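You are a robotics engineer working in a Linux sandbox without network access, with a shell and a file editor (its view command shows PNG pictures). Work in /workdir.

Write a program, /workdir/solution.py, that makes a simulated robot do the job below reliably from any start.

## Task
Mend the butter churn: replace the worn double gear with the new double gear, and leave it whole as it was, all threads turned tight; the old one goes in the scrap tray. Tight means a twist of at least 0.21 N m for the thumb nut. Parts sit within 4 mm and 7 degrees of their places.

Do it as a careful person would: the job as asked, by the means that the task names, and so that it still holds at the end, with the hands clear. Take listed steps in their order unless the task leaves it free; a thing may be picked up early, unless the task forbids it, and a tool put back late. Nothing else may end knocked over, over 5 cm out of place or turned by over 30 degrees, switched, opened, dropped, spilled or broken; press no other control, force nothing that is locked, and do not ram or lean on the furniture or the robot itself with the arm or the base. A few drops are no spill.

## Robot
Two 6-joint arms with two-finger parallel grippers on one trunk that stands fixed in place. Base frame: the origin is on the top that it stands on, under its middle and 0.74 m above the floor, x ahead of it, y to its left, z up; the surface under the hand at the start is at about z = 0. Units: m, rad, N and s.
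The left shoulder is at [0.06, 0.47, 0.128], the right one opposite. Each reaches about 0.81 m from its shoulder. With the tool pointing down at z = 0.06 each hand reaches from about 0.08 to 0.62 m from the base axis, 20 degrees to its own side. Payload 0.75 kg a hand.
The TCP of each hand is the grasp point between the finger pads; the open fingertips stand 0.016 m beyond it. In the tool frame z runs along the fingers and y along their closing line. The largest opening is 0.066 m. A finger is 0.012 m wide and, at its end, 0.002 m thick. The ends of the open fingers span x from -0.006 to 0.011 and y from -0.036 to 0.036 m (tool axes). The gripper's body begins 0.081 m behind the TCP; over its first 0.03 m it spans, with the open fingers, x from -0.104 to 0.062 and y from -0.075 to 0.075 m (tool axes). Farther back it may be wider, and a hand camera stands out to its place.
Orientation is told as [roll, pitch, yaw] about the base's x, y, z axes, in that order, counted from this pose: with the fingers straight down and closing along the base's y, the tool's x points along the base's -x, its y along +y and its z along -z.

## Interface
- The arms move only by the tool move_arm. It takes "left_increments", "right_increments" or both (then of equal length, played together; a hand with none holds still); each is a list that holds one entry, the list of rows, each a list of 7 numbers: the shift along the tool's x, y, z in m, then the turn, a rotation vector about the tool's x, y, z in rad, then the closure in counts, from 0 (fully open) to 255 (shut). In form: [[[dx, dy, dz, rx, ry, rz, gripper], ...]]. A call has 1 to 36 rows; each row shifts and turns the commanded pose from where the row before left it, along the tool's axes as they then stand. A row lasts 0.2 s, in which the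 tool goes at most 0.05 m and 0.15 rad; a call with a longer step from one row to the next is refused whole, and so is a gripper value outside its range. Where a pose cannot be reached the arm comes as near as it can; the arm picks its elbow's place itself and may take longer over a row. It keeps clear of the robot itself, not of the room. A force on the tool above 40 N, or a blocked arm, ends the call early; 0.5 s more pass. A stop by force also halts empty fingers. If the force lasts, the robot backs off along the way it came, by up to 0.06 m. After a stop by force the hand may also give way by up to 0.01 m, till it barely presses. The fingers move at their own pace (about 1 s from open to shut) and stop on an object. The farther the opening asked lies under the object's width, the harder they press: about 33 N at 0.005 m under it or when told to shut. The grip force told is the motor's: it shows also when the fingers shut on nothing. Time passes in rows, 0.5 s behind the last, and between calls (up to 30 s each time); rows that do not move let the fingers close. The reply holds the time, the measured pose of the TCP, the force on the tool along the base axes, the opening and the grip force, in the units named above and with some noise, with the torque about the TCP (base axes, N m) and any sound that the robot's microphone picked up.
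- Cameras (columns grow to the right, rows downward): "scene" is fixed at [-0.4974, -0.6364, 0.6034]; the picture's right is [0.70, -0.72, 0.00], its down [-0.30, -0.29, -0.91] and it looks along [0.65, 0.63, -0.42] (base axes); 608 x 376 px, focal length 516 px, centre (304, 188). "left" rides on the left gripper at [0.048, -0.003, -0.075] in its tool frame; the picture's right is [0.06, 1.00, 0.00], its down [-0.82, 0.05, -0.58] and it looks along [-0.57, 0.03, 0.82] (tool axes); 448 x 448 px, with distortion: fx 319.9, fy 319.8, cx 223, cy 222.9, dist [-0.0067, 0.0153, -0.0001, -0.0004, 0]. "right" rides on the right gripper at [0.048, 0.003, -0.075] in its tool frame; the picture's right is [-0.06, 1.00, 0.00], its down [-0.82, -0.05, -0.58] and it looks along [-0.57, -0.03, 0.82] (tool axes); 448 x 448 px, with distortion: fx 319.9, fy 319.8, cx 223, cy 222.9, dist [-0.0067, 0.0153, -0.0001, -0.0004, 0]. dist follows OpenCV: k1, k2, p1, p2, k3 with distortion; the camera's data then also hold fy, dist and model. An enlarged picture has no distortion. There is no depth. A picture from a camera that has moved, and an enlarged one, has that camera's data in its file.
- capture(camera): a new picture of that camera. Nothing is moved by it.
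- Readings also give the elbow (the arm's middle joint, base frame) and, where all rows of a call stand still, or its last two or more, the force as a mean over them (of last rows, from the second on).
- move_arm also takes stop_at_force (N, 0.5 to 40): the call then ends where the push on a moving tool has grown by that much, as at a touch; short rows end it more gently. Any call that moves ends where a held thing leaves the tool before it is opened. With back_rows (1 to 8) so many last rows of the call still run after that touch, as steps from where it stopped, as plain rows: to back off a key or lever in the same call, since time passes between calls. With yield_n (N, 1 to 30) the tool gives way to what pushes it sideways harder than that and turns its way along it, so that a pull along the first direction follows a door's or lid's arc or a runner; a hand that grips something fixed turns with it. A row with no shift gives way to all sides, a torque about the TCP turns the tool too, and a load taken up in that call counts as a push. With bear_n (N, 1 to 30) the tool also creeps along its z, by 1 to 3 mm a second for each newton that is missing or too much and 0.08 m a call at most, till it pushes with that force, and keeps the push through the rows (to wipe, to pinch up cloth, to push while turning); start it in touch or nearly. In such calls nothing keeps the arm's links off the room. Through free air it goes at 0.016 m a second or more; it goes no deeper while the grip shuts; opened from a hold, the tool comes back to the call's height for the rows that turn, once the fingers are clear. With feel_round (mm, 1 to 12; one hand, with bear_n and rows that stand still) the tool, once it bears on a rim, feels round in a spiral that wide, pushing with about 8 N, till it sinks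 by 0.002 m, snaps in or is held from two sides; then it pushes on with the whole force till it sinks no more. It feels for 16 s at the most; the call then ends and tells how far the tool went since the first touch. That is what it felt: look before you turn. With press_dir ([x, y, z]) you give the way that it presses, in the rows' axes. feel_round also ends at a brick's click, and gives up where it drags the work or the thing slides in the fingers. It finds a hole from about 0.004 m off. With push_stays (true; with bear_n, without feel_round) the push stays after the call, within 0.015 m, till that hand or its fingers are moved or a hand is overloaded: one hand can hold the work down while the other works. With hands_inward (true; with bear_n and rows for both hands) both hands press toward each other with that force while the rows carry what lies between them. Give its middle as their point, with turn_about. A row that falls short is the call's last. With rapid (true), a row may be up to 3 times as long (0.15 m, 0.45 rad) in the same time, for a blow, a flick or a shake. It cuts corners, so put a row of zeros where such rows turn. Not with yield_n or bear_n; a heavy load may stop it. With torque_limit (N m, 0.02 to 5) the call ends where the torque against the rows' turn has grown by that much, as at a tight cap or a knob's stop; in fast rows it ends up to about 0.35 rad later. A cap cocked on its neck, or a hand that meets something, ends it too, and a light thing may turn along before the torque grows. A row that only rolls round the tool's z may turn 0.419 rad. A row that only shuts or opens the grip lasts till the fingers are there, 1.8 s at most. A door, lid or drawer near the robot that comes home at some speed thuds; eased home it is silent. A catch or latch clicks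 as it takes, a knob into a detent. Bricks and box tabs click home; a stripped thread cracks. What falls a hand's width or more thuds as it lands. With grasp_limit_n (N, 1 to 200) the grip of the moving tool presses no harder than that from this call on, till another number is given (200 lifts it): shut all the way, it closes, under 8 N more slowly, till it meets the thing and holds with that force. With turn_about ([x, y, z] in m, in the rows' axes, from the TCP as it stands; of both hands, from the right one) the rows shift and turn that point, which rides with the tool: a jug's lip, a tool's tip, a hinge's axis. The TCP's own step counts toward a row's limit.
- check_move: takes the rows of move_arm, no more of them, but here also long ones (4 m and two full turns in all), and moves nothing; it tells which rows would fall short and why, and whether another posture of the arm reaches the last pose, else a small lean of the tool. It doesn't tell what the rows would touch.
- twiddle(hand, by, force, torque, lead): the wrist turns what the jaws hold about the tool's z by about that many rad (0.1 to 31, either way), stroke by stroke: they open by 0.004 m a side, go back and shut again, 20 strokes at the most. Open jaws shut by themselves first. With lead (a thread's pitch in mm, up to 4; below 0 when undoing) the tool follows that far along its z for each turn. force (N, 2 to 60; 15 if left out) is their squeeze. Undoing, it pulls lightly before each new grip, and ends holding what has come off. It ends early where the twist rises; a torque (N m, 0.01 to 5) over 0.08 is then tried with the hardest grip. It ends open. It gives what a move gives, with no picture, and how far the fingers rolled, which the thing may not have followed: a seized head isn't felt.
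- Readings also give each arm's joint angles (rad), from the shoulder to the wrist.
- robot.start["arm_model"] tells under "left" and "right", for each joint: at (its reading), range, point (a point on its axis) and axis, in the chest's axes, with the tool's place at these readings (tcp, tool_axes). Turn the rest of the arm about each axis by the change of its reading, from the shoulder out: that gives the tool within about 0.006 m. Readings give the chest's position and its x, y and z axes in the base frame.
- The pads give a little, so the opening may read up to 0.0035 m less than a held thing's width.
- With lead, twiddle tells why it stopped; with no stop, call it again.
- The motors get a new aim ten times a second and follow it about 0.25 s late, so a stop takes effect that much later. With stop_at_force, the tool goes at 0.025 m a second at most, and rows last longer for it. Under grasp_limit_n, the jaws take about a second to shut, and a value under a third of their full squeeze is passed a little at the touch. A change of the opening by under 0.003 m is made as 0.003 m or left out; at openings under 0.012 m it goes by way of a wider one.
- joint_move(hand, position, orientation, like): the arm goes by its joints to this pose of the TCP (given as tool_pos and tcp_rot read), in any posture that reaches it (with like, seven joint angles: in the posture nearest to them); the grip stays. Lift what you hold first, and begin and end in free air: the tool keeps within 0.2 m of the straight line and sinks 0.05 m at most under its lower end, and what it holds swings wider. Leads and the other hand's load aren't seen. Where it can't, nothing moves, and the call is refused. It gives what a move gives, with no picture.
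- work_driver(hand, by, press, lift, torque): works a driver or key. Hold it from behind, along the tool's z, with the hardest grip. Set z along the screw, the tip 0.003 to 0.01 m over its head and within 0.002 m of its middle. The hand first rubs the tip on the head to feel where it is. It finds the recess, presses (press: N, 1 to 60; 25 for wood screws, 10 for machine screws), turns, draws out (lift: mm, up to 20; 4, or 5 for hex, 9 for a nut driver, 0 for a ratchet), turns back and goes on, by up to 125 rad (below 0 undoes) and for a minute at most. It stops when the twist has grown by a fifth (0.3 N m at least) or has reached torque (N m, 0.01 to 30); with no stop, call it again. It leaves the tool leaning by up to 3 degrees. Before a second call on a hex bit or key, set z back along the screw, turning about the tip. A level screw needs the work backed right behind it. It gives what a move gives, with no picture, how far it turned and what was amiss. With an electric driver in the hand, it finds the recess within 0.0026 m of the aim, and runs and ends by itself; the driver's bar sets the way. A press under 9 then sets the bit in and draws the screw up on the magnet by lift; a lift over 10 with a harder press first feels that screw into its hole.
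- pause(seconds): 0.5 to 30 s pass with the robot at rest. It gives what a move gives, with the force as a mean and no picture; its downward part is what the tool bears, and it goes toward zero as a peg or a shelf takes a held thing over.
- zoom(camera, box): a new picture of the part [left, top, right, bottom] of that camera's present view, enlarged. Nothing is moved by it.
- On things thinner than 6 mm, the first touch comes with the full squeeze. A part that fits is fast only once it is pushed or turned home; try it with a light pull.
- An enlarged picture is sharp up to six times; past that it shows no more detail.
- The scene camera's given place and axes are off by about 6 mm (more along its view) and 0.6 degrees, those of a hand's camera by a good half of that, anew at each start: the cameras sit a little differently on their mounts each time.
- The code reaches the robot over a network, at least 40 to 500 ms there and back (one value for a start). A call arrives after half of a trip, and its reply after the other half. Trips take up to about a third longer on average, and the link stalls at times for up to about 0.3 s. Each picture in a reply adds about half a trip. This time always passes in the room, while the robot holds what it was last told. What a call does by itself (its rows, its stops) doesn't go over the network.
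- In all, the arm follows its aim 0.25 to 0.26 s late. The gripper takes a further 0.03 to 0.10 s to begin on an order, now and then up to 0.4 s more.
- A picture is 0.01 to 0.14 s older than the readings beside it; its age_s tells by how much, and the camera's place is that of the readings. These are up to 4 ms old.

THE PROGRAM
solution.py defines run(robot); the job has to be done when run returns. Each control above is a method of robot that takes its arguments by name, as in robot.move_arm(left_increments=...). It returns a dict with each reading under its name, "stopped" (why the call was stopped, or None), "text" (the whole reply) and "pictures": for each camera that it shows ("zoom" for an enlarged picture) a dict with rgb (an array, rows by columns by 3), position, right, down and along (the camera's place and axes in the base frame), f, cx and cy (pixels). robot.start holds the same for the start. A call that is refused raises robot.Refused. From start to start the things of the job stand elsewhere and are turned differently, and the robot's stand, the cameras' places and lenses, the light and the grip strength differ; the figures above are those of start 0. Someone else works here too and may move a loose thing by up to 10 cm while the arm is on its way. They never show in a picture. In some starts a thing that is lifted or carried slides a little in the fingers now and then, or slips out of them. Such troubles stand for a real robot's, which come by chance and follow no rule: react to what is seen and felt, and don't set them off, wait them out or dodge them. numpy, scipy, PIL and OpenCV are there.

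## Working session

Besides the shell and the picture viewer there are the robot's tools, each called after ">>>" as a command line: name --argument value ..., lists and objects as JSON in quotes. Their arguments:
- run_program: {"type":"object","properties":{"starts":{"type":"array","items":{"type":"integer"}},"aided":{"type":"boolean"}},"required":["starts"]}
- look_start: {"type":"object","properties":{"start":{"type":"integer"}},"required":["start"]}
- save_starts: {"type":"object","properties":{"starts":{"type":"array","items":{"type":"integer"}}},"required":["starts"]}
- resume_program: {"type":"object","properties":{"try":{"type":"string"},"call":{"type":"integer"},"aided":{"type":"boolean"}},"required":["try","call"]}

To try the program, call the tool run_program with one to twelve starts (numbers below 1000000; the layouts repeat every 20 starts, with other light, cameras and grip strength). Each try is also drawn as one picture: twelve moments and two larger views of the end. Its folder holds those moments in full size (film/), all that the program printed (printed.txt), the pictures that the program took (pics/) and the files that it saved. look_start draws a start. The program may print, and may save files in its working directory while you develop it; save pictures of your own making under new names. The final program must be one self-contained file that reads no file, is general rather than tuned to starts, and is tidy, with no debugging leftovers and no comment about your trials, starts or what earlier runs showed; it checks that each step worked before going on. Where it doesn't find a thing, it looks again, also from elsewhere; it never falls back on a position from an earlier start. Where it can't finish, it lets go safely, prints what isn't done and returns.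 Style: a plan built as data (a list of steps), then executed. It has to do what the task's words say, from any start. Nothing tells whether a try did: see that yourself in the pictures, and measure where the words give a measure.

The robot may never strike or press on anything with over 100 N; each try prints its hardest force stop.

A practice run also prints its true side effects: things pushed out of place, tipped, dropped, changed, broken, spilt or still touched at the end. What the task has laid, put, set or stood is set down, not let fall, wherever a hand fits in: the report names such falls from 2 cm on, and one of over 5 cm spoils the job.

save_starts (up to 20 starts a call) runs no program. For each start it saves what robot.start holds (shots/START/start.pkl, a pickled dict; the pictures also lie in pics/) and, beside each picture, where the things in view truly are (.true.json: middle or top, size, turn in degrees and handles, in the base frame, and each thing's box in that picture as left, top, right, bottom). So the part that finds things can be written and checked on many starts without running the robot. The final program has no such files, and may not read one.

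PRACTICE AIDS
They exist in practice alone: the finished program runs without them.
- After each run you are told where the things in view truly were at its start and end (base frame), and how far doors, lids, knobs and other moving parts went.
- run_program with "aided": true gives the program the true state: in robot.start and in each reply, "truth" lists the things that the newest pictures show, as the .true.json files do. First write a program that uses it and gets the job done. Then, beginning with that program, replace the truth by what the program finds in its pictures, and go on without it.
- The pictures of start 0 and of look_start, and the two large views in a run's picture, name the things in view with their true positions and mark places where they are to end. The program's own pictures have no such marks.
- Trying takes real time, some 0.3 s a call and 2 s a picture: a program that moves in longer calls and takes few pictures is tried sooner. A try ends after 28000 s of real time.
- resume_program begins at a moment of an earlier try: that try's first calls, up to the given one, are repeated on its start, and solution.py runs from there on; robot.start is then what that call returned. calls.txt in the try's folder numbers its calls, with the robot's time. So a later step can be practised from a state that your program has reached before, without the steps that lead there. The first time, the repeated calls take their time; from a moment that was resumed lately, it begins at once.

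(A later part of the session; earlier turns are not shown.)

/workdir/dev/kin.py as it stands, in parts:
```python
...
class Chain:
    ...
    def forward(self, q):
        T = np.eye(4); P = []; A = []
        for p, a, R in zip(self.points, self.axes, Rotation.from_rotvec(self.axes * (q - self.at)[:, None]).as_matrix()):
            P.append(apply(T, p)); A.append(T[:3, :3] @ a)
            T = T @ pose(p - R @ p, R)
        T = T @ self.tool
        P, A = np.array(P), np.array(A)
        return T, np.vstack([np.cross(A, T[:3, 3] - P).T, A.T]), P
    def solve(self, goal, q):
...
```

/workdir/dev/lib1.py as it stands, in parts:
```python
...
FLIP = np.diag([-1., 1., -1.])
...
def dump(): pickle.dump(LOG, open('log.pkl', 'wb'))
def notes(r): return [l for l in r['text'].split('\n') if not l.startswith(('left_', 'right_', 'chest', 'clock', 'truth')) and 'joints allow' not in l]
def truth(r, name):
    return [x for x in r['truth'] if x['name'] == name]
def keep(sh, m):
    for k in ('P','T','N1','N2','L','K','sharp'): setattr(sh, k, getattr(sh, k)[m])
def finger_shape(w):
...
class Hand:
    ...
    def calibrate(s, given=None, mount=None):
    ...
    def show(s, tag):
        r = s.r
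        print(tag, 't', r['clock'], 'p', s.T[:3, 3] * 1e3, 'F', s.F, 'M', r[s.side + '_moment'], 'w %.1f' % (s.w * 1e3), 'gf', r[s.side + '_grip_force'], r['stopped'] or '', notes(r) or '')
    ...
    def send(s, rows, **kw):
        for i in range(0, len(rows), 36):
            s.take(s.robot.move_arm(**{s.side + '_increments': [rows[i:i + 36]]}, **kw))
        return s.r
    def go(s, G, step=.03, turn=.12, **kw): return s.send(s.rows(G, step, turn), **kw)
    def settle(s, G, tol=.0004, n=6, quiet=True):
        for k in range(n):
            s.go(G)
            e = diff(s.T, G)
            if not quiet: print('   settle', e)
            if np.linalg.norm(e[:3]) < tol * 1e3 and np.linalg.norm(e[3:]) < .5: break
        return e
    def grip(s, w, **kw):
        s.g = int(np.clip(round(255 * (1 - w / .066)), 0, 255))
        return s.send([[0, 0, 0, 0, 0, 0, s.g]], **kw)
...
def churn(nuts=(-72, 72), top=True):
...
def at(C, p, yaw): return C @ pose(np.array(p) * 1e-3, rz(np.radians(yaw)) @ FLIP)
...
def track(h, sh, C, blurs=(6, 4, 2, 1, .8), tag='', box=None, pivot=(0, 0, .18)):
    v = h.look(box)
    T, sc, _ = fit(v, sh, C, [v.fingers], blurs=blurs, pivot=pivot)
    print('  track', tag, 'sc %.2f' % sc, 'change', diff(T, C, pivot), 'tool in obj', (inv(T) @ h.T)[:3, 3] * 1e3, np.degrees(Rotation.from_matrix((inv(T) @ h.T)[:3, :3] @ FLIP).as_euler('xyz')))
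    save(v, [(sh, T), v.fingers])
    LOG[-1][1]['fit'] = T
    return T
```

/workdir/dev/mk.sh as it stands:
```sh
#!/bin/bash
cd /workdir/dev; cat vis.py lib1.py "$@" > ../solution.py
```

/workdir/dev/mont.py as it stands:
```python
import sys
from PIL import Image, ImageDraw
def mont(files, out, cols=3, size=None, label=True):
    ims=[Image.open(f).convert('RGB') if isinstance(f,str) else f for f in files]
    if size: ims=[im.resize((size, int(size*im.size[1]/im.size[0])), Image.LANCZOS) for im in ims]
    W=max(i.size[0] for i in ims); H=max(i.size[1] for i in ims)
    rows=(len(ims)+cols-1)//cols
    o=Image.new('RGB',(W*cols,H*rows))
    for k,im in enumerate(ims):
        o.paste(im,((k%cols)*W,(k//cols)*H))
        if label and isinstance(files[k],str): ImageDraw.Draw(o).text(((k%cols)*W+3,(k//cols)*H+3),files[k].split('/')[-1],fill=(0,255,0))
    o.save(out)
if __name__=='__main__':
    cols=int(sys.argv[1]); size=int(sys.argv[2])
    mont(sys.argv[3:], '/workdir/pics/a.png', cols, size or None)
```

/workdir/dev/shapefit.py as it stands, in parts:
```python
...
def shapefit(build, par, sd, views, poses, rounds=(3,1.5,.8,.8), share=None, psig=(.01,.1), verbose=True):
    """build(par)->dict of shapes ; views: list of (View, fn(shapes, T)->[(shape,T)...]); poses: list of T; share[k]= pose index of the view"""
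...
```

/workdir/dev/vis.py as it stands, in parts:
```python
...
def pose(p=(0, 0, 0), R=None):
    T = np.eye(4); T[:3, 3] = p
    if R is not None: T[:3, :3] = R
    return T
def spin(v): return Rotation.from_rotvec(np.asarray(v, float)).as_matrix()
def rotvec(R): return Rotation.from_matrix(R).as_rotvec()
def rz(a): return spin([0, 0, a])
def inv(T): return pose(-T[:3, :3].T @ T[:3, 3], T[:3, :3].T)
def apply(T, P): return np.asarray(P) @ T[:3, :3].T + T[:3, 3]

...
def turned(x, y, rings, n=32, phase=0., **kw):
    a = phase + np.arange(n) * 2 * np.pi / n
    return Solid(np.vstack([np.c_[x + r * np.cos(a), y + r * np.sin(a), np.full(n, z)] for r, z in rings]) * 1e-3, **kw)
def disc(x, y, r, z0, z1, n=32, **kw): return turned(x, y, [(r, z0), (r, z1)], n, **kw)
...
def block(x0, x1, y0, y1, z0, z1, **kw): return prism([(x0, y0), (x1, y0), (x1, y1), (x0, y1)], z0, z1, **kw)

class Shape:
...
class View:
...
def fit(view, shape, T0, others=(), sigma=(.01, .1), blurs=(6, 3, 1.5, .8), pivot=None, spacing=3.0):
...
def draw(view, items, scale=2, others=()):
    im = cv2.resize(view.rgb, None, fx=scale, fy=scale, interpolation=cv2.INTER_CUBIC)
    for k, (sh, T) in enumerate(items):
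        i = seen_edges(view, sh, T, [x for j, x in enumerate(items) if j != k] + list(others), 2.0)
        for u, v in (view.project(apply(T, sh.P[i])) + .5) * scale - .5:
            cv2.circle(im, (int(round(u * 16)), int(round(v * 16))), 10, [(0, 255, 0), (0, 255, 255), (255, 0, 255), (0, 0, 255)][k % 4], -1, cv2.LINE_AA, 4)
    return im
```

View /workdir/pics/a.png

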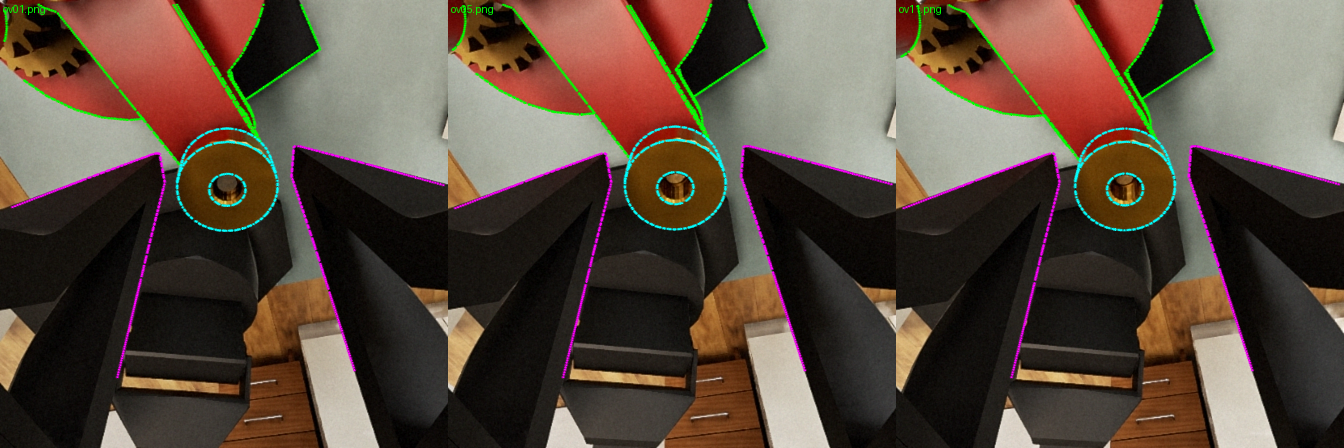

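```bash
cd /workdir/dev; cat > e7.py <<'EOF'
import time
def run(robot):
    h = Hand(robot, 'right'); h.calibrate()
    pickle.dump({k: v for k, v in robot.start.items() if k != 'pictures'}, open('start.pkl', 'wb'))
    t = truth(robot.start, 'churn frame')[0]
    c = np.array([*t['centre'][:2], 0])
    C = pose(c, rz(np.radians(t['yaw'])))
    sh = churn()
    az = np.arctan2(c[1] + .47, c[0] - .06)
    def view(d_az, pitch, dist, z=.16):
        R = rz(az + np.radians(d_az)) @ spin([0, -np.radians(pitch), 0]) @ FLIP
        M = h.mount
        ray = R @ M[:3, :3] @ np.array([0, -.25, 1]); ray /= np.linalg.norm(ray)
        return pose(c + [0, 0, z] - dist * ray - R @ M[:3, 3], R)
    first = True
    for a in [(0, 0, .23), (0, 0, .19), (45, 0, .2), (90, 0, .2), (135, 0, .2), (160, 0, .2), (90, 20, .22), (0, 25, .22), (-45, 0, .2), (-90, 0, .2), (-135, 0, .2), (-60, 20, .22), (0, -15, .22), (0, 15, .27)]:
        t0 = time.time(); c0 = h.r['clock']
        h.go(view(*a)); print(a, notes(h.r), 'real %.1f sim %.1f' % (time.time() - t0, h.r['clock'] - c0))
        C = track(h, sh, C, (12, 8, 6, 4, 2, 1, .8))
    yaw = 180 if abs((np.degrees(az) - t['yaw']) % 360 - 180) < 90 else 0
    h.grip(.04)
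    h.go(at(C, [0, 0, 260], 90)); C = track(h, sh, C)
    h.settle(at(C, [0, 0, 240], 90), n=3, tol=.001); C = track(h, sh, C)
    h.settle(at(C, [0, 2.5, 206], 90), n=3, tol=.001); C = track(h, sh, C)
    h.grip(0); h.show('grip')
    for k in range(6):
        h.send([[0, 0, -.002, 0, 0, 0, 255], [0, 0, 0, 0, 0, 0, 255], [0, 0, 0, 0, 0, 0, 255]]); h.show('pull')
        print([(x['name'], x['centre'][2]) for x in h.r['truth'] if 'crank' in x['name'] or 'frame' in x['name']])
    C = track(h, sh, C)
    dump()
EOF
./mk.sh e7.py
```

```text
(no output)
```

>>> run_program --starts '[2,10,13,19]' --aided true

```text
start 2: the program ran to its end; ended at 61 s after 47 calls; force stops 0; side effects: churn crank is still touched; picture: runs/010_start2/film.png
truly, at the start (base frame, m): churn frame middle [0.204, -0.103, 0.096], turned -101.0 degrees; churn jar middle [0.204, -0.103, 0.078], turned -101.0 degrees; churn paddle middle [0.204, -0.103, 0.094], turned -101.0 degrees; gear plate middle [0.204, -0.103, 0.148], turned -101.0 degrees; new double gear middle [0.271, 0.092, 0.011], turned -134.0 degrees; crank gear middle [0.204, -0.103, 0.183], turned -101.0 degrees; gear bridge middle [0.204, -0.103, 0.16], turned -101.0 degrees; churn crank middle [0.209, -0.104, 0.208], turned -101.0 degrees; crank cap middle [0.204, -0.103, 0.211], turned -101.0 degrees; thumb nut middle [0.191, -0.174, 0.186], turned -101.0 degrees; worn double gear middle [0.172, -0.097, 0.153], turned -101.0 degrees; leaflet middle [0.428, -0.292, 0.133], turned -89.0 degrees; window gable middle [0.32, 0.575, 0.073], turned 90.0 degrees; door gable middle [0.38, 0.575, 0.073], turned 90.0 degrees; gingerbread wall middle [0.44, 0.575, 0.045], turned 90.0 degrees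; biscuit rack middle [0.41, 0.575, 0.011], turned 90.0 degrees
truly, at the end (base frame, m): churn frame middle [0.204, -0.103, 0.096], turned -101.0 degrees; churn jar middle [0.204, -0.103, 0.078], turned -101.0 degrees; churn paddle middle [0.204, -0.103, 0.094], turned -101.0 degrees; gear plate middle [0.204, -0.103, 0.148], turned -101.0 degrees; crank gear middle [0.204, -0.104, 0.183], turned -101.0 degrees; gear bridge middle [0.204, -0.103, 0.16], turned -101.0 degrees; crank collar middle [0.204, -0.104, 0.183], turned -100.0 degrees; churn crank middle [0.208, -0.106, 0.217], turned -101.0 degrees; crank cap middle [0.203, -0.106, 0.219], turned -101.0 degrees; thumb nut middle [0.217, -0.032, 0.186], turned -101.0 degrees; thumb nut middle [0.191, -0.174, 0.186], turned -101.0 degrees; worn double gear middle [0.172, -0.097, 0.153], turned -100.0 degrees; window gable middle [0.32, 0.575, 0.073], turned 90.0 degrees; door gable middle [0.38, 0.575, 0.073], turned 90.0 degrees; leaflet middle [0.428, -0.292, 0.133], turned -89.0 degrees; gingerbread wall middle [0.44, 0.575, 0.045], turned 90.0 degrees
] tool in obj [ -2.87 -24.64 278.48] [-0.46  6.18 78.03]
(-135, 0, 0.2) [] real 1.9 sim 2.8
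  track  sc 0.75 change [-0.38 -0.11 -1.76  0.09  0.2  -0.03] tool in obj [-15.05  -9.79 278.94] [-4.1   3.98 32.52]
(-60, 20, 0.22) [] real 2.6 sim 3.7
  track  sc 0.75 change [-0.46  8.36 12.65  1.06 -0.94  1.02] tool in obj [ 25.93 -72.07 270.99] [  0.88 -13.21 105.81]
(0, -15, 0.22) [] real 2.5 sim 3.5
  track  sc 0.81 change [  1.03  -7.3  -13.53  -0.98   1.2   -1.67] tool in obj [  7.04  -6.8  305.31] [  5.15  14.61 170.4 ]
(0, 15, 0.27) [] real 1.8 sim 2.2
  track  sc 0.72 change [ 6.68 -1.95  2.56 -0.44 -0.5   0.45] tool in obj [ 98.37 -31.26 323.51] [  6.6  -14.58 166.58]
  track  sc 0.77 change [-7.71  0.51 -1.39  0.05  0.14  0.67] tool in obj [  1.39   6.25 261.44] [-0.06 -0.34 89.69]
  track  sc 0.73 change [-2.28  0.67  0.4  -0.03 -0.22  0.49] tool in obj [ -0.36   0.9  235.69] [-0.45  0.56 89.48]
  track  sc 0.69 change [-2.57  0.56 -0.1  -0.06 -0.04  0.54] tool in obj [  0.46   4.47 205.48] [ 0.16 -0.13 89.79]
grip t 53.6 p [214.9 -97.9 200.9] F [ 0.1  2.9 -0.7] M [-0.03, -0.04, -0.05] w 22.4 gf 33.2  
pull t 54.8 p [214.8 -98.3 201. ] F [-0.6  0.3 -0.9] M [0.07, 0.0, 0.01] w 22.4 gf 33.4  
[('churn frame', 0.096), ('crank gear', 0.183), ('crank collar', 0.183), ('churn crank', 0.208), ('crank cap', 0.211)]
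pull t 56.1 p [214.6 -98.8 201.5] F [ 0.1  0.8 -4.3] M [0.1, -0.09, 0.01] w 22.4 gf 33.5  
[('churn frame', 0.096), ('crank gear', 0.183), ('crank collar', 0.183), ('churn crank', 0.209), ('crank cap', 0.211)]
pull t 57.4 p [214.4 -98.8 203.2] F [ 0.7  1.3 -4.6] M [0.1, -0.13, 0.0] w 22.4 gf 33.7  
[('churn frame', 0.096), ('crank gear', 0.185), ('crank collar', 0.183), ('churn crank', 0.211), ('crank cap', 0.213)]
pull t 58.6 p [214.3 -99.1 205.9] F [ 0.   0.4 -6.1] M [0.13, -0.07, 0.0] w 22.4 gf 33.3  
[('churn frame', 0.096), ('crank gear', 0.187), ('crank collar', 0.183), ('churn crank', 0.213), ('crank cap', 0.215)]
pull t 59.9 p [214.3 -99.1 207.1] F [ 0.1  1.3 -5.6] M [0.13, -0.11, 0.0] w 22.4 gf 32.8  
[('churn frame', 0.096), ('crank gear', 0.188), ('crank collar', 0.183), ('churn crank', 0.214), ('crank cap', 0.217)]
pull t 61.2 p [214.1 -99.2 209.4] F [ 0.4 -0.6 -2.8] M [0.05, -0.04, 0.0] w 22.4 gf 33.2  
[('churn frame', 0.096), ('crank gear', 0.183), ('crank collar', 0.183), ('churn crank', 0.217), ('crank cap', 0.219)]
  track  sc 0.52 change [ 0.65 -1.82 -0.86  0.6   0.02  0.17] tool in obj [  0.75   4.75 215.2 ] [-0.84 -0.03 89.3 ]

start 10: the program ran to its end; ended at 58 s after 48 calls; force stops 0; side effects: churn crank is still touched; picture: runs/010_start10/film.png
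truly, at the start (base frame, m): churn frame middle [0.143, -0.241, 0.096], turned -132.0 degrees; churn jar middle [0.143, -0.241, 0.078], turned -132.0 degrees; churn paddle middle [0.143, -0.241, 0.094], turned -132.0 degrees; gear plate middle [0.143, -0.241, 0.148], turned -132.0 degrees; new double gear middle [0.213, -0.001, 0.011], turned -13.0 degrees; crank gear middle [0.143, -0.241, 0.183], turned -132.0 degrees; gear bridge middle [0.143, -0.241, 0.16], turned -132.0 degrees; churn crank middle [0.147, -0.244, 0.208], turned -132.0 degrees; crank cap middle [0.143, -0.241, 0.211], turned -132.0 degrees; thumb nut middle [0.192, -0.187, 0.186], turned -132.0 degrees; worn double gear middle [0.119, -0.219, 0.153], turned -132.0 degrees; churn scrap top [0.112, 0.21, 0.004], turned 141.0 degrees; window gable middle [0.32, 0.575, 0.073], turned 90.0 degrees; door gable middle [0.38, 0.575, 0.073], turned 90.0 degrees; leaflet middle [0.398, -0.276, 0.133], turned -91.0 degrees; gingerbread wall middle [0.44, 0.575, 0.045], turned 90.0 degrees
truly, at the end (base frame, m): churn frame middle [0.143, -0.241, 0.096], turned -132.0 degrees; churn jar middle [0.143, -0.241, 0.078], turned -132.0 degrees; churn paddle middle [0.143, -0.241, 0.094], turned -132.0 degrees; gear plate middle [0.143, -0.241, 0.148], turned -132.0 degrees; new double gear middle [0.213, -0.001, 0.011], turned -13.0 degrees; crank gear middle [0.143, -0.241, 0.183], turned -132.0 degrees; gear bridge middle [0.143, -0.241, 0.16], turned -132.0 degrees; crank collar middle [0.143, -0.241, 0.183], turned -132.0 degrees; churn crank middle [0.147, -0.243, 0.218], turned -132.0 degrees; crank cap middle [0.144, -0.24, 0.221], turned -132.0 degrees; thumb nut middle [0.192, -0.187, 0.186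], turned -132.0 degrees; thumb nut middle [0.095, -0.294, 0.186], turned -132.0 degrees; worn double gear middle [0.119, -0.219, 0.153], turned -132.0 degrees; churn scrap top [0.112, 0.21, 0.004], turned 141.0 degrees; leaflet middle [0.398, -0.276, 0.133], turned -91.0 degrees; window gable middle [0.32, 0.575, 0.073], turned 90.0 degrees
6 275.5 ] [ -1.29   2.14 112.98]
(-135, 0, 0.2) [] real 1.9 sim 2.5
  track  sc 0.76 change [-0.69 -0.84 -0.86 -0.13  0.33 -0.  ] tool in obj [ -3.52 -22.78 274.35] [-2.29  0.6  68.04]
(-60, 20, 0.22) [] real 2.5 sim 3.5
  track  sc 0.81 change [-1.68  5.91  4.2   1.53  0.    0.64] tool in obj [ 63.73 -46.04 274.33] [ -0.86 -17.74 142.16]
(0, -15, 0.22) [] real 2.5 sim 3.4
  track  sc 0.81 change [ 3.35 -4.94 -6.12 -1.23 -0.68 -0.51] tool in obj [  3.71   1.37 299.51] [   2.85   16.33 -156.31]
(0, 15, 0.27) [] real 1.6 sim 2.0
  track  sc 0.81 change [ 3.4  -0.06  3.75  0.32  0.72 -0.72] tool in obj [ 94.86  32.99 322.11] [   1.74  -13.55 -156.6 ]
  track  sc 0.82 change [-4.68 -1.26 -2.14 -0.79 -0.22  0.67] tool in obj [ -2.47   4.94 261.42] [ 0.14  0.51 89.55]
  track  sc 0.81 change [-1.09  0.16  0.29  0.01 -0.07  0.22] tool in obj [ -1.42   1.18 238.97] [-0.16 -0.25 89.74]
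  track  sc 0.73 change [-1.51 -0.28 -0.07 -0.05 -0.14  0.2 ] tool in obj [ -1.64   3.26 204.09] [-0.21  0.06 90.05]
grip t 50.8 p [ 149.5 -238.7  203.6] F [-0.8 -0.8 -0.4] M [0.04, -0.01, -0.04] w 22.4 gf 33.0  
pull t 52.0 p [ 149.5 -238.9  203.8] F [-0.7  0.   0.5] M [0.09, 0.0, 0.0] w 22.4 gf 33.2  
[('churn frame', 0.096), ('crank gear', 0.183), ('crank collar', 0.183), ('churn crank', 0.208), ('crank cap', 0.211)]
pull t 53.1 p [ 149.4 -238.9  205.5] F [-0.4 -0.6 -2.5] M [0.07, -0.02, 0.01] w 22.4 gf 32.4  
[('churn frame', 0.096), ('crank gear', 0.183), ('crank collar', 0.183), ('churn crank', 0.21), ('crank cap', 0.213)]
pull t 54.3 p [ 149.2 -238.6  207.5] F [-0.7 -0.3 -2.6] M [0.05, -0.01, 0.05] w 22.4 gf 32.8  
[('churn frame', 0.096), ('crank gear', 0.183), ('crank collar', 0.183), ('churn crank', 0.212), ('crank cap', 0.215)]
pull t 55.5 p [ 149.1 -238.7  209.3] F [-0.1 -1.3 -2.3] M [0.07, -0.01, 0.03] w 22.4 gf 33.1  
[('churn frame', 0.096), ('crank gear', 0.183), ('crank collar', 0.183), ('churn crank', 0.214), ('crank cap', 0.216)]
pull t 56.6 p [ 148.6 -238.9  211.3] F [ 0.1 -0.6 -3.3] M [0.05, -0.02, -0.01] w 22.4 gf 33.0  
[('churn frame', 0.096), ('crank gear', 0.183), ('crank collar', 0.183), ('churn crank', 0.216), ('crank cap', 0.218)]
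pull t 57.8 p [ 148.6 -238.7  213.5] F [-0.9 -0.7 -2.6] M [0.05, -0.04, 0.0] w 22.4 gf 33.1  
[('churn frame', 0.096), ('crank gear', 0.183), ('crank collar', 0.183), ('churn crank', 0.218), ('crank cap', 0.221)]
  track  sc 0.54 change [ 0.93  0.32 -0.17 -0.06  0.16 -0.05] tool in obj [ -0.65   2.76 214.19] [-0.3  -0.11 90.07]

start 13: the program ran to its end; ended at 56 s after 47 calls; force stops 0; side effects: churn crank is still touched; picture: runs/010_start13/film.png
truly, at the start (base frame, m): churn frame middle [0.156, -0.223, 0.096], turned -70.0 degrees; churn jar middle [0.156, -0.223, 0.078], turned -70.0 degrees; churn paddle middle [0.156, -0.223, 0.094], turned -70.0 degrees; gear plate middle [0.156, -0.223, 0.148], turned -70.0 degrees; new double gear middle [0.091, -0.029, 0.011], turned -17.0 degrees; crank gear middle [0.156, -0.223, 0.183], turned -70.0 degrees; gear bridge middle [0.156, -0.223, 0.16], turned -70.0 degrees; crank collar middle [0.156, -0.223, 0.183], turned -70.0 degrees; churn crank middle [0.16, -0.222, 0.208], turned -70.0 degrees; crank cap middle [0.156, -0.223, 0.211], turned -70.0 degrees; thumb nut middle [0.131, -0.156, 0.186], turned -70.0 degrees; thumb nut middle [0.181, -0.291, 0.186], turned -70.0 degrees; worn double gear middle [0.126, -0.234, 0.153], turned -70.0 degrees; churn scrap top [0.07, 0.245, 0.004], turned 61.0 degrees; leaflet middle [0.412, -0.281, 0.133], turned -86.0 degrees; window gable middle [0.32, 0.575, 0.073], turned 90.0 degrees
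truly, at the end (base frame, m): churn frame middle [0.156, -0.223, 0.096], turned -70.0 degrees; churn jar middle [0.156, -0.223, 0.078], turned -70.0 degrees; churn paddle middle [0.156, -0.223, 0.094], turned -70.0 degrees; gear plate middle [0.156, -0.223, 0.148], turned -70.0 degrees; new double gear middle [0.091, -0.029, 0.011], turned -17.0 degrees; crank gear middle [0.156, -0.223, 0.183], turned -70.0 degrees; gear bridge middle [0.156, -0.223, 0.16], turned -70.0 degrees; crank collar middle [0.156, -0.224, 0.183], turned -70.0 degrees; churn crank middle [0.16, -0.222, 0.215], turned -70.0 degrees; crank cap middle [0.155, -0.224, 0.217], turned -70.0 degrees; thumb nut middle [0.131, -0.156, 0.186], turned -70.0 degrees; thumb nut middle [0.181, -0.291, 0.186], turned -70.0 degrees; worn double gear middle [0.126, -0.234, 0.153], turned -70.0 degrees; churn scrap top [0.07, 0.245, 0.004], turned 61.0 degrees; leaflet middle [0.412, -0.281, 0.133], turned -86.0 degrees; window gable middle [0.32, 0.575, 0.073], turned 90.0 degrees
 -12.63 282.4 ] [-2.08  0.88 47.48]
(-135, 0, 0.2) [] real 1.9 sim 2.5
  track  sc 0.73 change [-0.18 -1.39 -0.87  0.3   0.22 -0.05] tool in obj [-18.     4.05 279.07] [-2.31 -1.32  2.82]
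(-60, 20, 0.22) [] real 2.3 sim 3.4
  track  sc 0.67 change [-5.07  4.97  3.45 -0.29  0.12  0.86] tool in obj [-14.64 -68.54 279.79] [ -1.13 -18.94  76.29]
(0, -15, 0.22) [] real 2.6 sim 3.4
  track  sc 0.79 change [ 4.87 -1.72 -4.94  0.09 -0.52 -0.75] tool in obj [  3.33  -2.25 303.64] [  1.26  16.9  138.17]
(0, 15, 0.27) [] real 1.6 sim 2.0
  track  sc 0.77 change [ 1.4   1.79  7.71  0.12 -0.71 -0.34] tool in obj [ 76.63 -69.71 327.98] [  1.76 -12.59 137.4 ]
  track  sc 0.76 change [-1.09 -3.79 -4.85 -0.42  0.59  0.29] tool in obj [  0.65  -0.11 261.06] [-0.32 -0.43 90.13]
  track  sc 0.71 change [-0.81 -0.97 -0.15  0.01 -0.06  0.16] tool in obj [ -0.67   0.87 238.3 ] [ 0.08  0.32 89.89]
  track  sc 0.66 change [-0.84 -1.06  0.29  0.03 -0.19  0.14] tool in obj [ -0.7    3.59 205.56] [ 0.11  0.07 89.86]
grip t 48.9 p [ 157.  -213.1  203.4] F [ 0.8 -0.4  5.9] M [-0.09, 0.07, 0.0] w 22.4 gf 32.9  
pull t 50.1 p [ 157.  -213.1  203.4] F [1.  0.5 0.7] M [0.04, 0.0, -0.03] w 22.4 gf 32.6  
[('churn frame', 0.096), ('crank gear', 0.183), ('crank collar', 0.183), ('churn crank', 0.208), ('crank cap', 0.211)]
pull t 51.3 p [ 156.3 -214.   203.2] F [ 0.3 -0.9 -1.8] M [0.05, -0.03, -0.02] w 22.4 gf 32.7  
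[('churn frame', 0.096), ('crank gear', 0.183), ('crank collar', 0.183), ('churn crank', 0.208), ('crank cap', 0.211)]
pull t 52.5 p [ 156.  -214.6  204.3] F [-0.5 -1.9 -2.9] M [0.04, -0.03, -0.02] w 22.4 gf 32.9  
[('churn frame', 0.096), ('crank gear', 0.183), ('crank collar', 0.183), ('churn crank', 0.209), ('crank cap', 0.212)]
pull t 53.6 p [ 156.4 -214.6  206.8] F [-0.3 -1.1 -3.4] M [0.03, -0.03, -0.01] w 22.4 gf 33.0  
[('churn frame', 0.096), ('crank gear', 0.183), ('crank collar', 0.183), ('churn crank', 0.212), ('crank cap', 0.214)]
pull t 54.8 p [ 156.1 -214.6  207.8] F [-1.  -1.3 -3.6] M [0.06, -0.07, -0.02] w 22.4 gf 33.1  
[('churn frame', 0.096), ('crank gear', 0.183), ('crank collar', 0.183), ('churn crank', 0.213), ('crank cap', 0.215)]
pull t 56.0 p [ 156.3 -214.1  209.9] F [-1.3 -0.9 -2.5] M [0.11, -0.03, -0.03] w 22.4 gf 32.8  
[('churn frame', 0.096), ('crank gear', 0.183), ('crank collar', 0.183), ('churn crank', 0.215), ('crank cap', 0.217)]
  track  sc 0.53 change [-0.    0.36  0.84  0.2  -0.51 -0.07] tool in obj [  0.26   3.72 211.19] [-0.32  0.88 89.94]

start 19: the program ran to its end; ended at 62 s after 48 calls; force stops 0; side effects: churn crank is still touched; picture: runs/010_start19/film.png
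truly, at the start (base frame, m): churn frame middle [0.092, -0.194, 0.096], turned -115.0 degrees; churn jar middle [0.092, -0.194, 0.078], turned -115.0 degrees; churn paddle middle [0.092, -0.194, 0.094], turned -115.0 degrees; gear plate middle [0.092, -0.194, 0.148], turned -115.0 degrees; new double gear middle [0.224, 0.085, 0.011], turned 153.0 degrees; gear bridge middle [0.092, -0.194, 0.16], turned -115.0 degrees; churn crank middle [0.097, -0.196, 0.208], turned -115.0 degrees; crank cap middle [0.092, -0.194, 0.211], turned -115.0 degrees; thumb nut middle [0.062, -0.259, 0.186], turned -115.0 degrees; worn double gear middle [0.063, -0.18, 0.153], turned -115.0 degrees; door gable middle [0.33, 0.525, 0.073], turned 90.0 degrees; window gable middle [0.27, 0.525, 0.073], turned 90.0 degrees; leaflet middle [0.424, -0.348, 0.133], turned -83.0 degrees; gingerbread wall middle [0.39, 0.525, 0.045], turned 90.0 degrees; gingerbread wall middle [0.45, 0.525, 0.045], turned 90.0 degrees; biscuit rack middle [0.36, 0.525, 0.011], turned 90.0 degrees
truly, at the end (base frame, m): churn frame middle [0.092, -0.194, 0.096], turned -115.0 degrees; churn jar middle [0.092, -0.194, 0.078], turned -115.0 degrees; churn paddle middle [0.092, -0.194, 0.094], turned -115.0 degrees; gear plate middle [0.092, -0.194, 0.148], turned -115.0 degrees; new double gear middle [0.224, 0.085, 0.011], turned 153.0 degrees; crank gear middle [0.092, -0.194, 0.183], turned -114.0 degrees; gear bridge middle [0.092, -0.194, 0.16], turned -115.0 degrees; crank collar middle [0.092, -0.194, 0.183], turned -115.0 degrees; churn crank middle [0.096, -0.197, 0.217], turned -114.0 degrees; crank cap middle [0.092, -0.195, 0.22], turned -114.0 degrees; thumb nut middle [0.122, -0.128,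 0.186], turned -115.0 degrees; thumb nut middle [0.062, -0.259, 0.186], turned -115.0 degrees; worn double gear middle [0.063, -0.18, 0.153], turned -115.0 degrees; door gable middle [0.33, 0.525, 0.073], turned 90.0 degrees; window gable middle [0.27, 0.525, 0.073], turned 90.0 degrees; gingerbread wall middle [0.39, 0.525, 0.045], turned 90.0 degrees
 -19.86 272.47] [ -0.75  -2.61 109.13]
(-135, 0, 0.2) [] real 1.9 sim 2.6
  track  sc 0.77 change [-0.19 -0.79  0.55 -0.02  0.27 -0.08] tool in obj [-18.65 -14.67 273.86] [ 1.41 -2.43 64.34]
(-60, 20, 0.22) [] real 3.1 sim 3.7
  track  sc 0.81 change [ 0.01 -4.24 -6.38 -0.85 -0.49  0.4 ] tool in obj [ 41.51 -54.84 274.85] [ -0.63 -22.14 138.41]
(0, -15, 0.22) [] real 2.6 sim 3.4
  track  sc 0.85 change [-1.15  8.31  5.89  1.55  0.15 -0.06] tool in obj [ -0.96  -0.93 297.58] [  -2.36   15.22 -161.51]
(0, 15, 0.27) [] real 1.7 sim 2.2
  track  sc 0.79 change [-3.37  1.04  1.73  0.16  0.08  0.5 ] tool in obj [ 91.39  32.34 323.52] [  -2.8   -13.4  -160.42]
  track  sc 0.83 change [ 5.26 -4.36 -1.01 -0.79  0.08 -0.9 ] tool in obj [  0.62  -9.18 259.17] [ 0.23  0.16 91.43]
  track  sc 0.78 change [ 1.24 -0.01  0.69  0.02 -0.04 -0.17] tool in obj [  0.54  -0.91 237.91] [-0.16 -0.25 90.03]
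  track  sc 0.75 change [ 1.87 -0.77  0.12 -0.02 -0.16 -0.34] tool in obj [  1.23   1.6  204.55] [-0.03  0.15 90.36]
grip t 54.7 p [  87.5 -196.1  204.3] F [ 0.6  0.4 -0.1] M [0.0, 0.03, -0.05] w 22.4 gf 33.1  
pull t 56.0 p [  87.1 -196.   204.4] F [ 1.  -0.1 -1.1] M [0.06, 0.03, 0.01] w 22.4 gf 33.1  
[('churn frame', 0.096), ('crank gear', 0.183), ('crank collar', 0.183), ('churn crank', 0.208), ('crank cap', 0.211)]
pull t 57.2 p [  87.1 -195.7  206.9] F [ 0.  -0.1 -2.5] M [0.11, 0.01, 0.0] w 22.4 gf 33.0  
[('churn frame', 0.096), ('crank gear', 0.183), ('crank collar', 0.183), ('churn crank', 0.211), ('crank cap', 0.213)]
pull t 58.5 p [  87.  -196.1  207.4] F [ 0.3 -0.3 -2.9] M [0.11, -0.02, -0.01] w 22.4 gf 33.3  
[('churn frame', 0.096), ('crank gear', 0.183), ('crank collar', 0.183), ('churn crank', 0.211), ('crank cap', 0.214)]
pull t 59.7 p [  87.  -196.   209.9] F [-0.4 -0.8 -2.4] M [0.12, 0.0, -0.02] w 22.4 gf 32.9  
[('churn frame', 0.096), ('crank gear', 0.183), ('crank collar', 0.183), ('churn crank', 0.214), ('crank cap', 0.216)]
pull t 61.0 p [  87.  -195.8  211.8] F [ 0.3 -1.5 -3. ] M [0.08, 0.0, 0.0] w 22.4 gf 33.6  
[('churn frame', 0.096), ('crank gear', 0.183), ('crank collar', 0.183), ('churn crank', 0.216), ('crank cap', 0.218)]
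pull t 62.2 p [  86.9 -195.8  213.3] F [-0.4 -1.1 -2.3] M [0.05, 0.01, 0.01] w 22.4 gf 33.3  
[('churn frame', 0.096), ('crank gear', 0.183), ('crank collar', 0.183), ('churn crank', 0.217), ('crank cap', 0.22)]
  track  sc 0.55 change [-0.63 -0.28  0.54  0.32 -0.03  0.13] tool in obj [  0.39   0.98 213.43] [-0.4  -0.01 90.29]
```

```bash
cd /workdir/dev
cat > t6.py <<'EOF'
import pickle,glob
from shapefit import *
from PIL import Image
from mont import mont
src=open('lib1.py').read(); exec(src)
par=dict(bx=97,by=68,bz=18,pr=56,pw=13,pe=13,pz0=134,bw=13,br=18,be=13,bz0=170,leg=11,post=7,nr=14.7,nz0=182,nz1=193,nh=5.3,cr=15,cz1=187,hx=11.2,hy=11.2,hz=203,capr=11,capr2=9,capz=216,capz2=218,
 wy=-28,wr=12.5,wr2=10.5,wz0=187,wz1=202,wz2=204,aw=6,ay=49,az0=193,az1=199,ky=41,kr=9,kr2=5,kz1=224,kz2=229,px=72,bz1=178)
def build(p):
    g=type('P',(),p); X=g.px
    S=[block(-g.bx,g.bx,-g.by,g.by,0,g.bz)]
    S+=[disc(0,0,g.pr,g.pz0,142),block(-X,X,-g.pw,g.pw,g.pz0,142),disc(X,0,g.pe,g.pz0,142),disc(-X,0,g.pe,g.pz0,142)]
    S+=[disc(0,0,g.br,g.bz0,g.bz1),block(-X,X,-g.bw,g.bw,g.bz0,g.bz1),disc(X,0,g.be,g.bz0,g.bz1),disc(-X,0,g.be,g.bz0,g.bz1)]
    for x in (-X,X):
        S+=[disc(x,0,g.post,g.bz,g.pz0),disc(x,0,g.leg,142,g.bz0),disc(x,0,10,g.bz1,g.nz0,drawn=False),disc(x,0,g.nr,g.nz0,g.nz1)]
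    S+=[disc(0,0,g.cr,g.bz1,g.cz1),block(-g.hx,g.hx,-g.hy,g.hy,g.cz1,g.hz),turned(0,0,[(g.capr,g.hz),(g.capr,g.capz),(g.capr2,g.capz2)])]
    S+=[turned(0,g.wy,[(g.wr2,g.wz0),(g.wr,g.wz0+2),(g.wr,g.wz1),(g.wr2,g.wz2)]),block(-g.aw,g.aw,-20,g.ay,g.az0,g.az1),turned(0,g.ky,[(6,g.az1),(g.kr,g.az1+5),(g.kr,g.kz1),(g.kr2,g.kz2)])]
    S+=[disc(0,-32.5,21.5,142,152,drawn=False),disc(0,-32.5,11.5,152,164,drawn=False),disc(0,0,23.5,154,164,drawn=False),disc(0,0,50,22,134,drawn=False)]
    return dict(c=Shape(S,rings=[(x,0,g.nh,g.nz1) for x in (-X,X)]))
if __name__=='__main__':
    views=[];poses=[]
    for run in sorted(glob.glob('../runs/010*')):
        L=[d for t,d in pickle.load(open(run+'/log.pkl','rb')) if t=='pic'][:-1]
        for d in L:
            v=View(d['pic']); v.T=d['T']; f=finger_shape(d['w']); keep(f,np.zeros(len(f.P),bool))
            views.append((v,lambda S,T,f=f,d=d:[(S['c'],T),(f,d['tool'])])); poses.append(d['fit'])
    for run,c,yaw in (('004_start17',(0.112,-0.23,0),-71),):
        for tag,r in pickle.load(open(f'../runs/{run}/log.pkl','rb')):
            for cam,p in r['pictures'].items():
                v=View(p); T,sc,_=fit(v,build(par)['c'],pose(c,rz(np.radians(yaw))),blurs=(16,12,8,6,4,3,1.5,.8))
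                views.append((v,lambda S,T:[(S['c'],T)])); poses.append(T)
    sd={k:1.5 for k in par}; sd['px']=.01
    par,poses=shapefit(build,par,sd,views,poses,rounds=(2,1.5,1,.8,.6))
    pickle.dump((par,poses),open('fit1.pkl','wb'))
    S=build(par)
    mont([Image.fromarray(draw(views[i][0],views[i][1](S,poses[i]),2)[100:548,200:648] if i>0 else draw(views[i][0],views[i][1](S,poses[i]),1)) for i in (7,24,-3)],'../pics/a.png',3)
EOF
time python3 t6.py
```

```text
blur 2 inl 0.785 rms 1.382
blur 1.5 inl 0.833 rms 1.026
blur 1 inl 0.852 rms 0.728
blur 0.8 inl 0.852 rms 0.62
blur 0.6 inl 0.856 rms 0.512
bx=95.55(0.06), by=66.70(0.04), bz=22.99(0.16), pr=56.01(0.01), pw=12.82(0.02), pe=12.55(0.02), pz0=135.18(0.06), bw=12.85(0.01), br=17.88(0.02), be=12.56(0.03), bz0=170.35(0.05), leg=10.15(0.02), post=7.22(0.03), nr=14.72(0.01), nz0=183.36(0.05), nz1=192.96(0.04), nh=3.77(0.02), cr=14.85(0.01), cz1=187.79(0.06), hx=11.38(0.01), hy=11.37(0.01), hz=202.89(0.05), capr=10.68(0.01), capr2=9.08(0.01), capz=216.59(0.06), capz2=218.32(0.05), wy=-28.00(0.01), wr=12.57(0.01), wr2=10.61(0.01), wz0=187.56(0.07), wz1=201.15(0.05), wz2=203.35(0.05), aw=6.01(0.01), ay=47.77(0.04), az0=194.99(0.07), az1=196.84(0.05), ky=40.09(0.02), kr=9.14(0.01), kr2=6.03(0.01), kz1=224.04(0.07), kz2=229.35(0.05), px=72.00(0.01), bz1=178.15(0.04)
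real	2m7.119s
user	3m36.026s
sys	0m4.938s
```

View /workdir/pics/a.png

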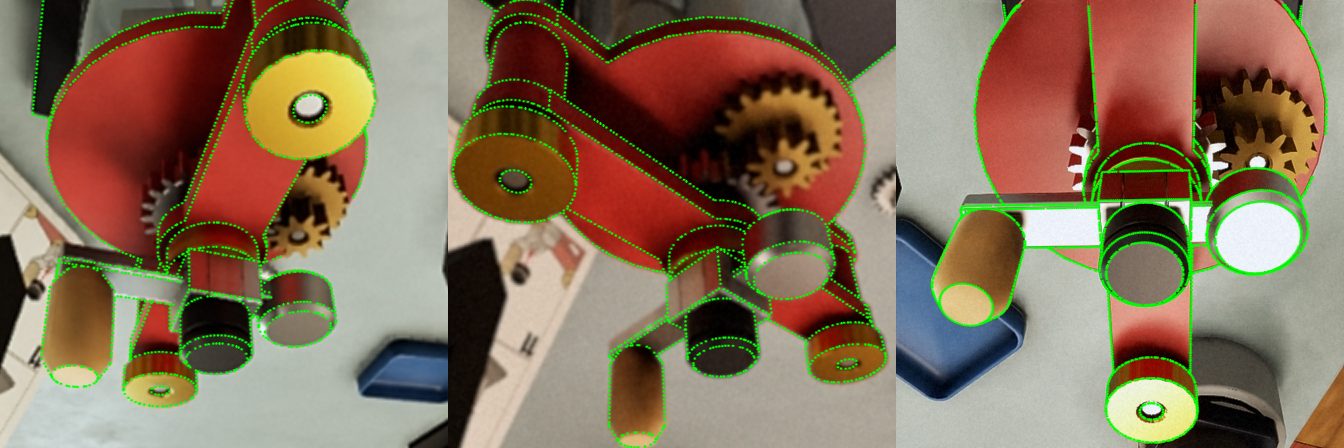

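```bash
cd /workdir/dev; cat > t7.py <<'EOF'
import pickle,glob
from kin import *
from scipy.optimize import least_squares
np.set_printoptions(precision=2,suppress=True,linewidth=170)
par,poses=pickle.load(open('fit1.pkl','rb')); k=0
def grav(c,q):
    T,J,P=c.forward(q)
    # lumped masses: upper arm, forearm, wrist, hand
    pts=[(1,(P[1]+P[2])/2,.8),(2,(P[2]+P[4])/2,.75),(4,P[4],.1),(5,T[:3,3]-.09*T[:3,2],.7)]
    A=J[3:].T; tau=np.zeros(6)
    for last,p,m in pts:
        for j in range(last+1): tau[j]+=A[j]@np.cross(p-P[j],[0,0,-9.81*m])
    return tau
for run in sorted(glob.glob('../runs/010*')):
    LL=pickle.load(open(run+'/log.pkl','rb'))
    L=[d for t,d in LL if t=='pic'][:-1]
    st=pickle.load(open(run+'/start.pkl','rb')); c=Chain(st,'right')
    obs=[]
    for d in L:
        q=c.solve(d['tool'],d['q'][c.used]); obs.append((q,inv(d['tool'])@poses[k],grav(c,q),q-d['q'][c.used])); k+=1
    t=[x for x in st['truth'] if x['name']=='churn frame'][0]
    C0=pose([*t['centre'][:2],0],rz(np.radians(t['yaw'])))
    def res(x,use):
        C=pose([x[0],x[1],0])@C0@pose([0,0,0],rz(x[2])); out=[]
        for q,M,tau,_ in obs:
            T=c.forward(q+x[3:9]+use[0]*x[9:15]*tau)[0]@pose(use[1]*x[15:18],spin(use[1]*x[18:21]))@M
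            out.append(np.r_[(apply(T,[0,0,.18])-apply(C,[0,0,.18]))*1e3/.3,np.degrees(rotvec(T[:3,:3]@C[:3,:3].T))/.15])
        return np.r_[np.ravel(out),x[:3]/[.0005,.0005,.006],x[3:9]/.05,x[9:15]/.02,x[15:18]/.001,x[18:21]/.005]
    print(run,'q-reading mismatch',np.std([o[3] for o in obs],0)*1e3)
    for use in ((0,0),(1,0),(1,1)):
        s=least_squares(res,np.zeros(21),args=(use,)); r=s.fun[:6*len(obs)].reshape(-1,6)*[.3,.3,.3,.15,.15,.15]
        print(use,'rms',r.std(0),'C',s.x[:3]*[1e3,1e3,57],'off deg',np.degrees(s.x[3:9]),'compl deg/Nm',np.degrees(s.x[9:15]),'tool',s.x[15:18]*1e3,np.degrees(s.x[18:21]))
print(r); print(obs[0][2])
EOF
time python3 t7.py
```

```text
../runs/010_start10 q-reading mismatch [3.94 2.95 2.59 2.35 2.04 4.04]
(0, 0) rms [0.35 0.39 0.2  0.16 0.16 0.1 ] C [ 0.14  1.36 -0.65] off deg [-1.14  0.08 -0.3   2.06  1.31 -1.07] compl deg/Nm [0. 0. 0. 0. 0. 0.] tool [0. 0. 0.] [0. 0. 0.]
(1, 0) rms [0.37 0.33 0.23 0.15 0.16 0.1 ] C [ 0.05  1.12 -0.66] off deg [-1.15  0.03  0.23  2.06  1.33 -1.06] compl deg/Nm [ 0.    0.   -0.15  0.24 -0.12  0.  ] tool [0. 0. 0.] [0. 0. 0.]
(1, 1) rms [0.22 0.15 0.2  0.06 0.08 0.07] C [-0.06  0.73 -0.59] off deg [-1.19 -0.04 -0.14  2.06  1.35 -1.15] compl deg/Nm [ 0.    0.02 -0.02  0.01 -0.26  0.  ] tool [ 0.54 -0.27 -0.06] [-0.21 -0.03 -0.01]
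../runs/010_start13 q-reading mismatch [2.57 1.7  1.82 1.22 1.15 2.69]
(0, 0) rms [0.72 0.84 0.44 0.28 0.21 0.13] C [-0.54  0.86 -1.74] off deg [-1.96  0.19 -0.64  1.12  2.36  1.17] compl deg/Nm [0. 0. 0. 0. 0. 0.] tool [0. 0. 0.] [0. 0. 0.]
(1, 0) rms [0.72 0.84 0.44 0.28 0.21 0.13] C [-0.56  0.8  -1.73] off deg [-1.96  0.18 -0.51  1.12  2.36  1.17] compl deg/Nm [-0.   -0.   -0.03  0.05  0.03 -0.  ] tool [0. 0. 0.] [0. 0. 0.]
(1, 1) rms [0.19 0.25 0.3  0.14 0.12 0.13] C [-0.9  -0.57 -1.35] off deg [-2.02  0.06 -0.84  1.07  2.64  0.72] compl deg/Nm [ 0.    0.02  0.02 -0.19 -0.09 -0.  ] tool [ 1.57 -0.54  0.92] [-0.33 -0.16  0.01]
../runs/010_start19 q-reading mismatch [3.93 2.58 2.36 2.84 2.74 3.49]
(0, 0) rms [1.03 1.12 0.59 0.15 0.18 0.07] C [-0.44 -0.48 -0.87] off deg [ 0.76  0.65 -0.72 -2.85  0.98  0.43] compl deg/Nm [0. 0. 0. 0. 0. 0.] tool [0. 0. 0.] [0. 0. 0.]
(1, 0) rms [0.98 1.12 0.42 0.16 0.18 0.07] C [-0.34  0.47 -0.9 ] off deg [ 0.77  1.14  0.27 -2.86  0.93  0.47] compl deg/Nm [ 0.   -0.12 -0.33 -0.04  0.48 -0.  ] tool [0. 0. 0.] [0. 0. 0.]
(1, 1) rms [0.22 0.16 0.24 0.08 0.09 0.07] C [-0.16 -1.16 -0.08] off deg [ 0.67  0.7  -1.08 -2.89  1.13 -0.49] compl deg/Nm [ 0.   -0.05  0.06 -0.25  0.04 -0.  ] tool [ 1.55 -0.68  1.19] [-0.17  0.1  -0.  ]
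../runs/010_start2 q-reading mismatch [2.07 2.97 4.78 1.55 2.57 2.1 ]
(0, 0) rms [1.47 1.41 3.1  1.22 1.16 0.18] C [ 3.67  9.81 -0.54] off deg [-2.58  0.78 -2.36  5.91  1.9   1.01] compl deg/Nm [0. 0. 0. 0. 0. 0.] tool [0. 0. 0.] [0. 0. 0.]
(1, 0) rms [1.18 1.27 2.62 1.23 1.2  0.14] C [ 1.88  4.99 -0.2 ] off deg [-2.68 -0.94  9.29  5.95  1.57  0.55] compl deg/Nm [-0.    0.12 -3.    0.14  4.44  0.  ] tool [0. 0. 0.] [0. 0. 0.]
(1, 1) rms [1.04 1.18 2.6  1.27 1.12 0.11] C [ 1.62  4.93 -0.92] off deg [-2.63 -1.09  9.46  5.92  1.33  1.31] compl deg/Nm [-0.    0.13 -2.96 -0.14  4.19  0.  ] tool [ 0.05  0.67 -0.75] [-0.23 -0.01  0.01]
[[-0.58 -0.58  0.38 -0.5   0.4   0.12]
 [-0.05  0.34  1.36 -0.32  0.37  0.06]
 [ 0.04  0.31  1.47 -0.34 -0.01 -0.03]
 [-0.31  0.04  1.39 -0.49 -0.12  0.06]
 [-0.04 -0.26  0.72 -0.35 -0.19  0.01]
 [-0.04 -0.4   0.19 -0.19 -0.3  -0.04]
 [ 0.87  1.21  0.28 -0.44  0.07  0.11]
 [ 2.84  2.67 -8.13  5.07 -4.52 -0.04]
 [-0.15  0.01  0.68 -0.17  0.4  -0.05]
 [-0.37 -0.4   0.25 -0.12  0.28  0.01]
 [-0.22 -0.52 -0.08 -0.07  0.04  0.  ]
 [-0.5  -0.64  0.6  -0.16  0.19 -0.28]
 [ 0.3   0.64 -5.44 -0.64  0.23  0.13]
 [-2.74 -3.31  3.15 -0.58  0.57  0.15]
 [ 0.13  0.71  0.58  0.02  0.21 -0.09]
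 [ 0.4   0.92  0.87  0.07  0.1  -0.1 ]
 [ 1.    1.04  1.01  0.07  0.11 -0.2 ]]
[ 0.    4.65  3.35  0.   -0.01 -0.  ]
real	0m6.014s
user	0m5.695s
sys	0m0.148s
```

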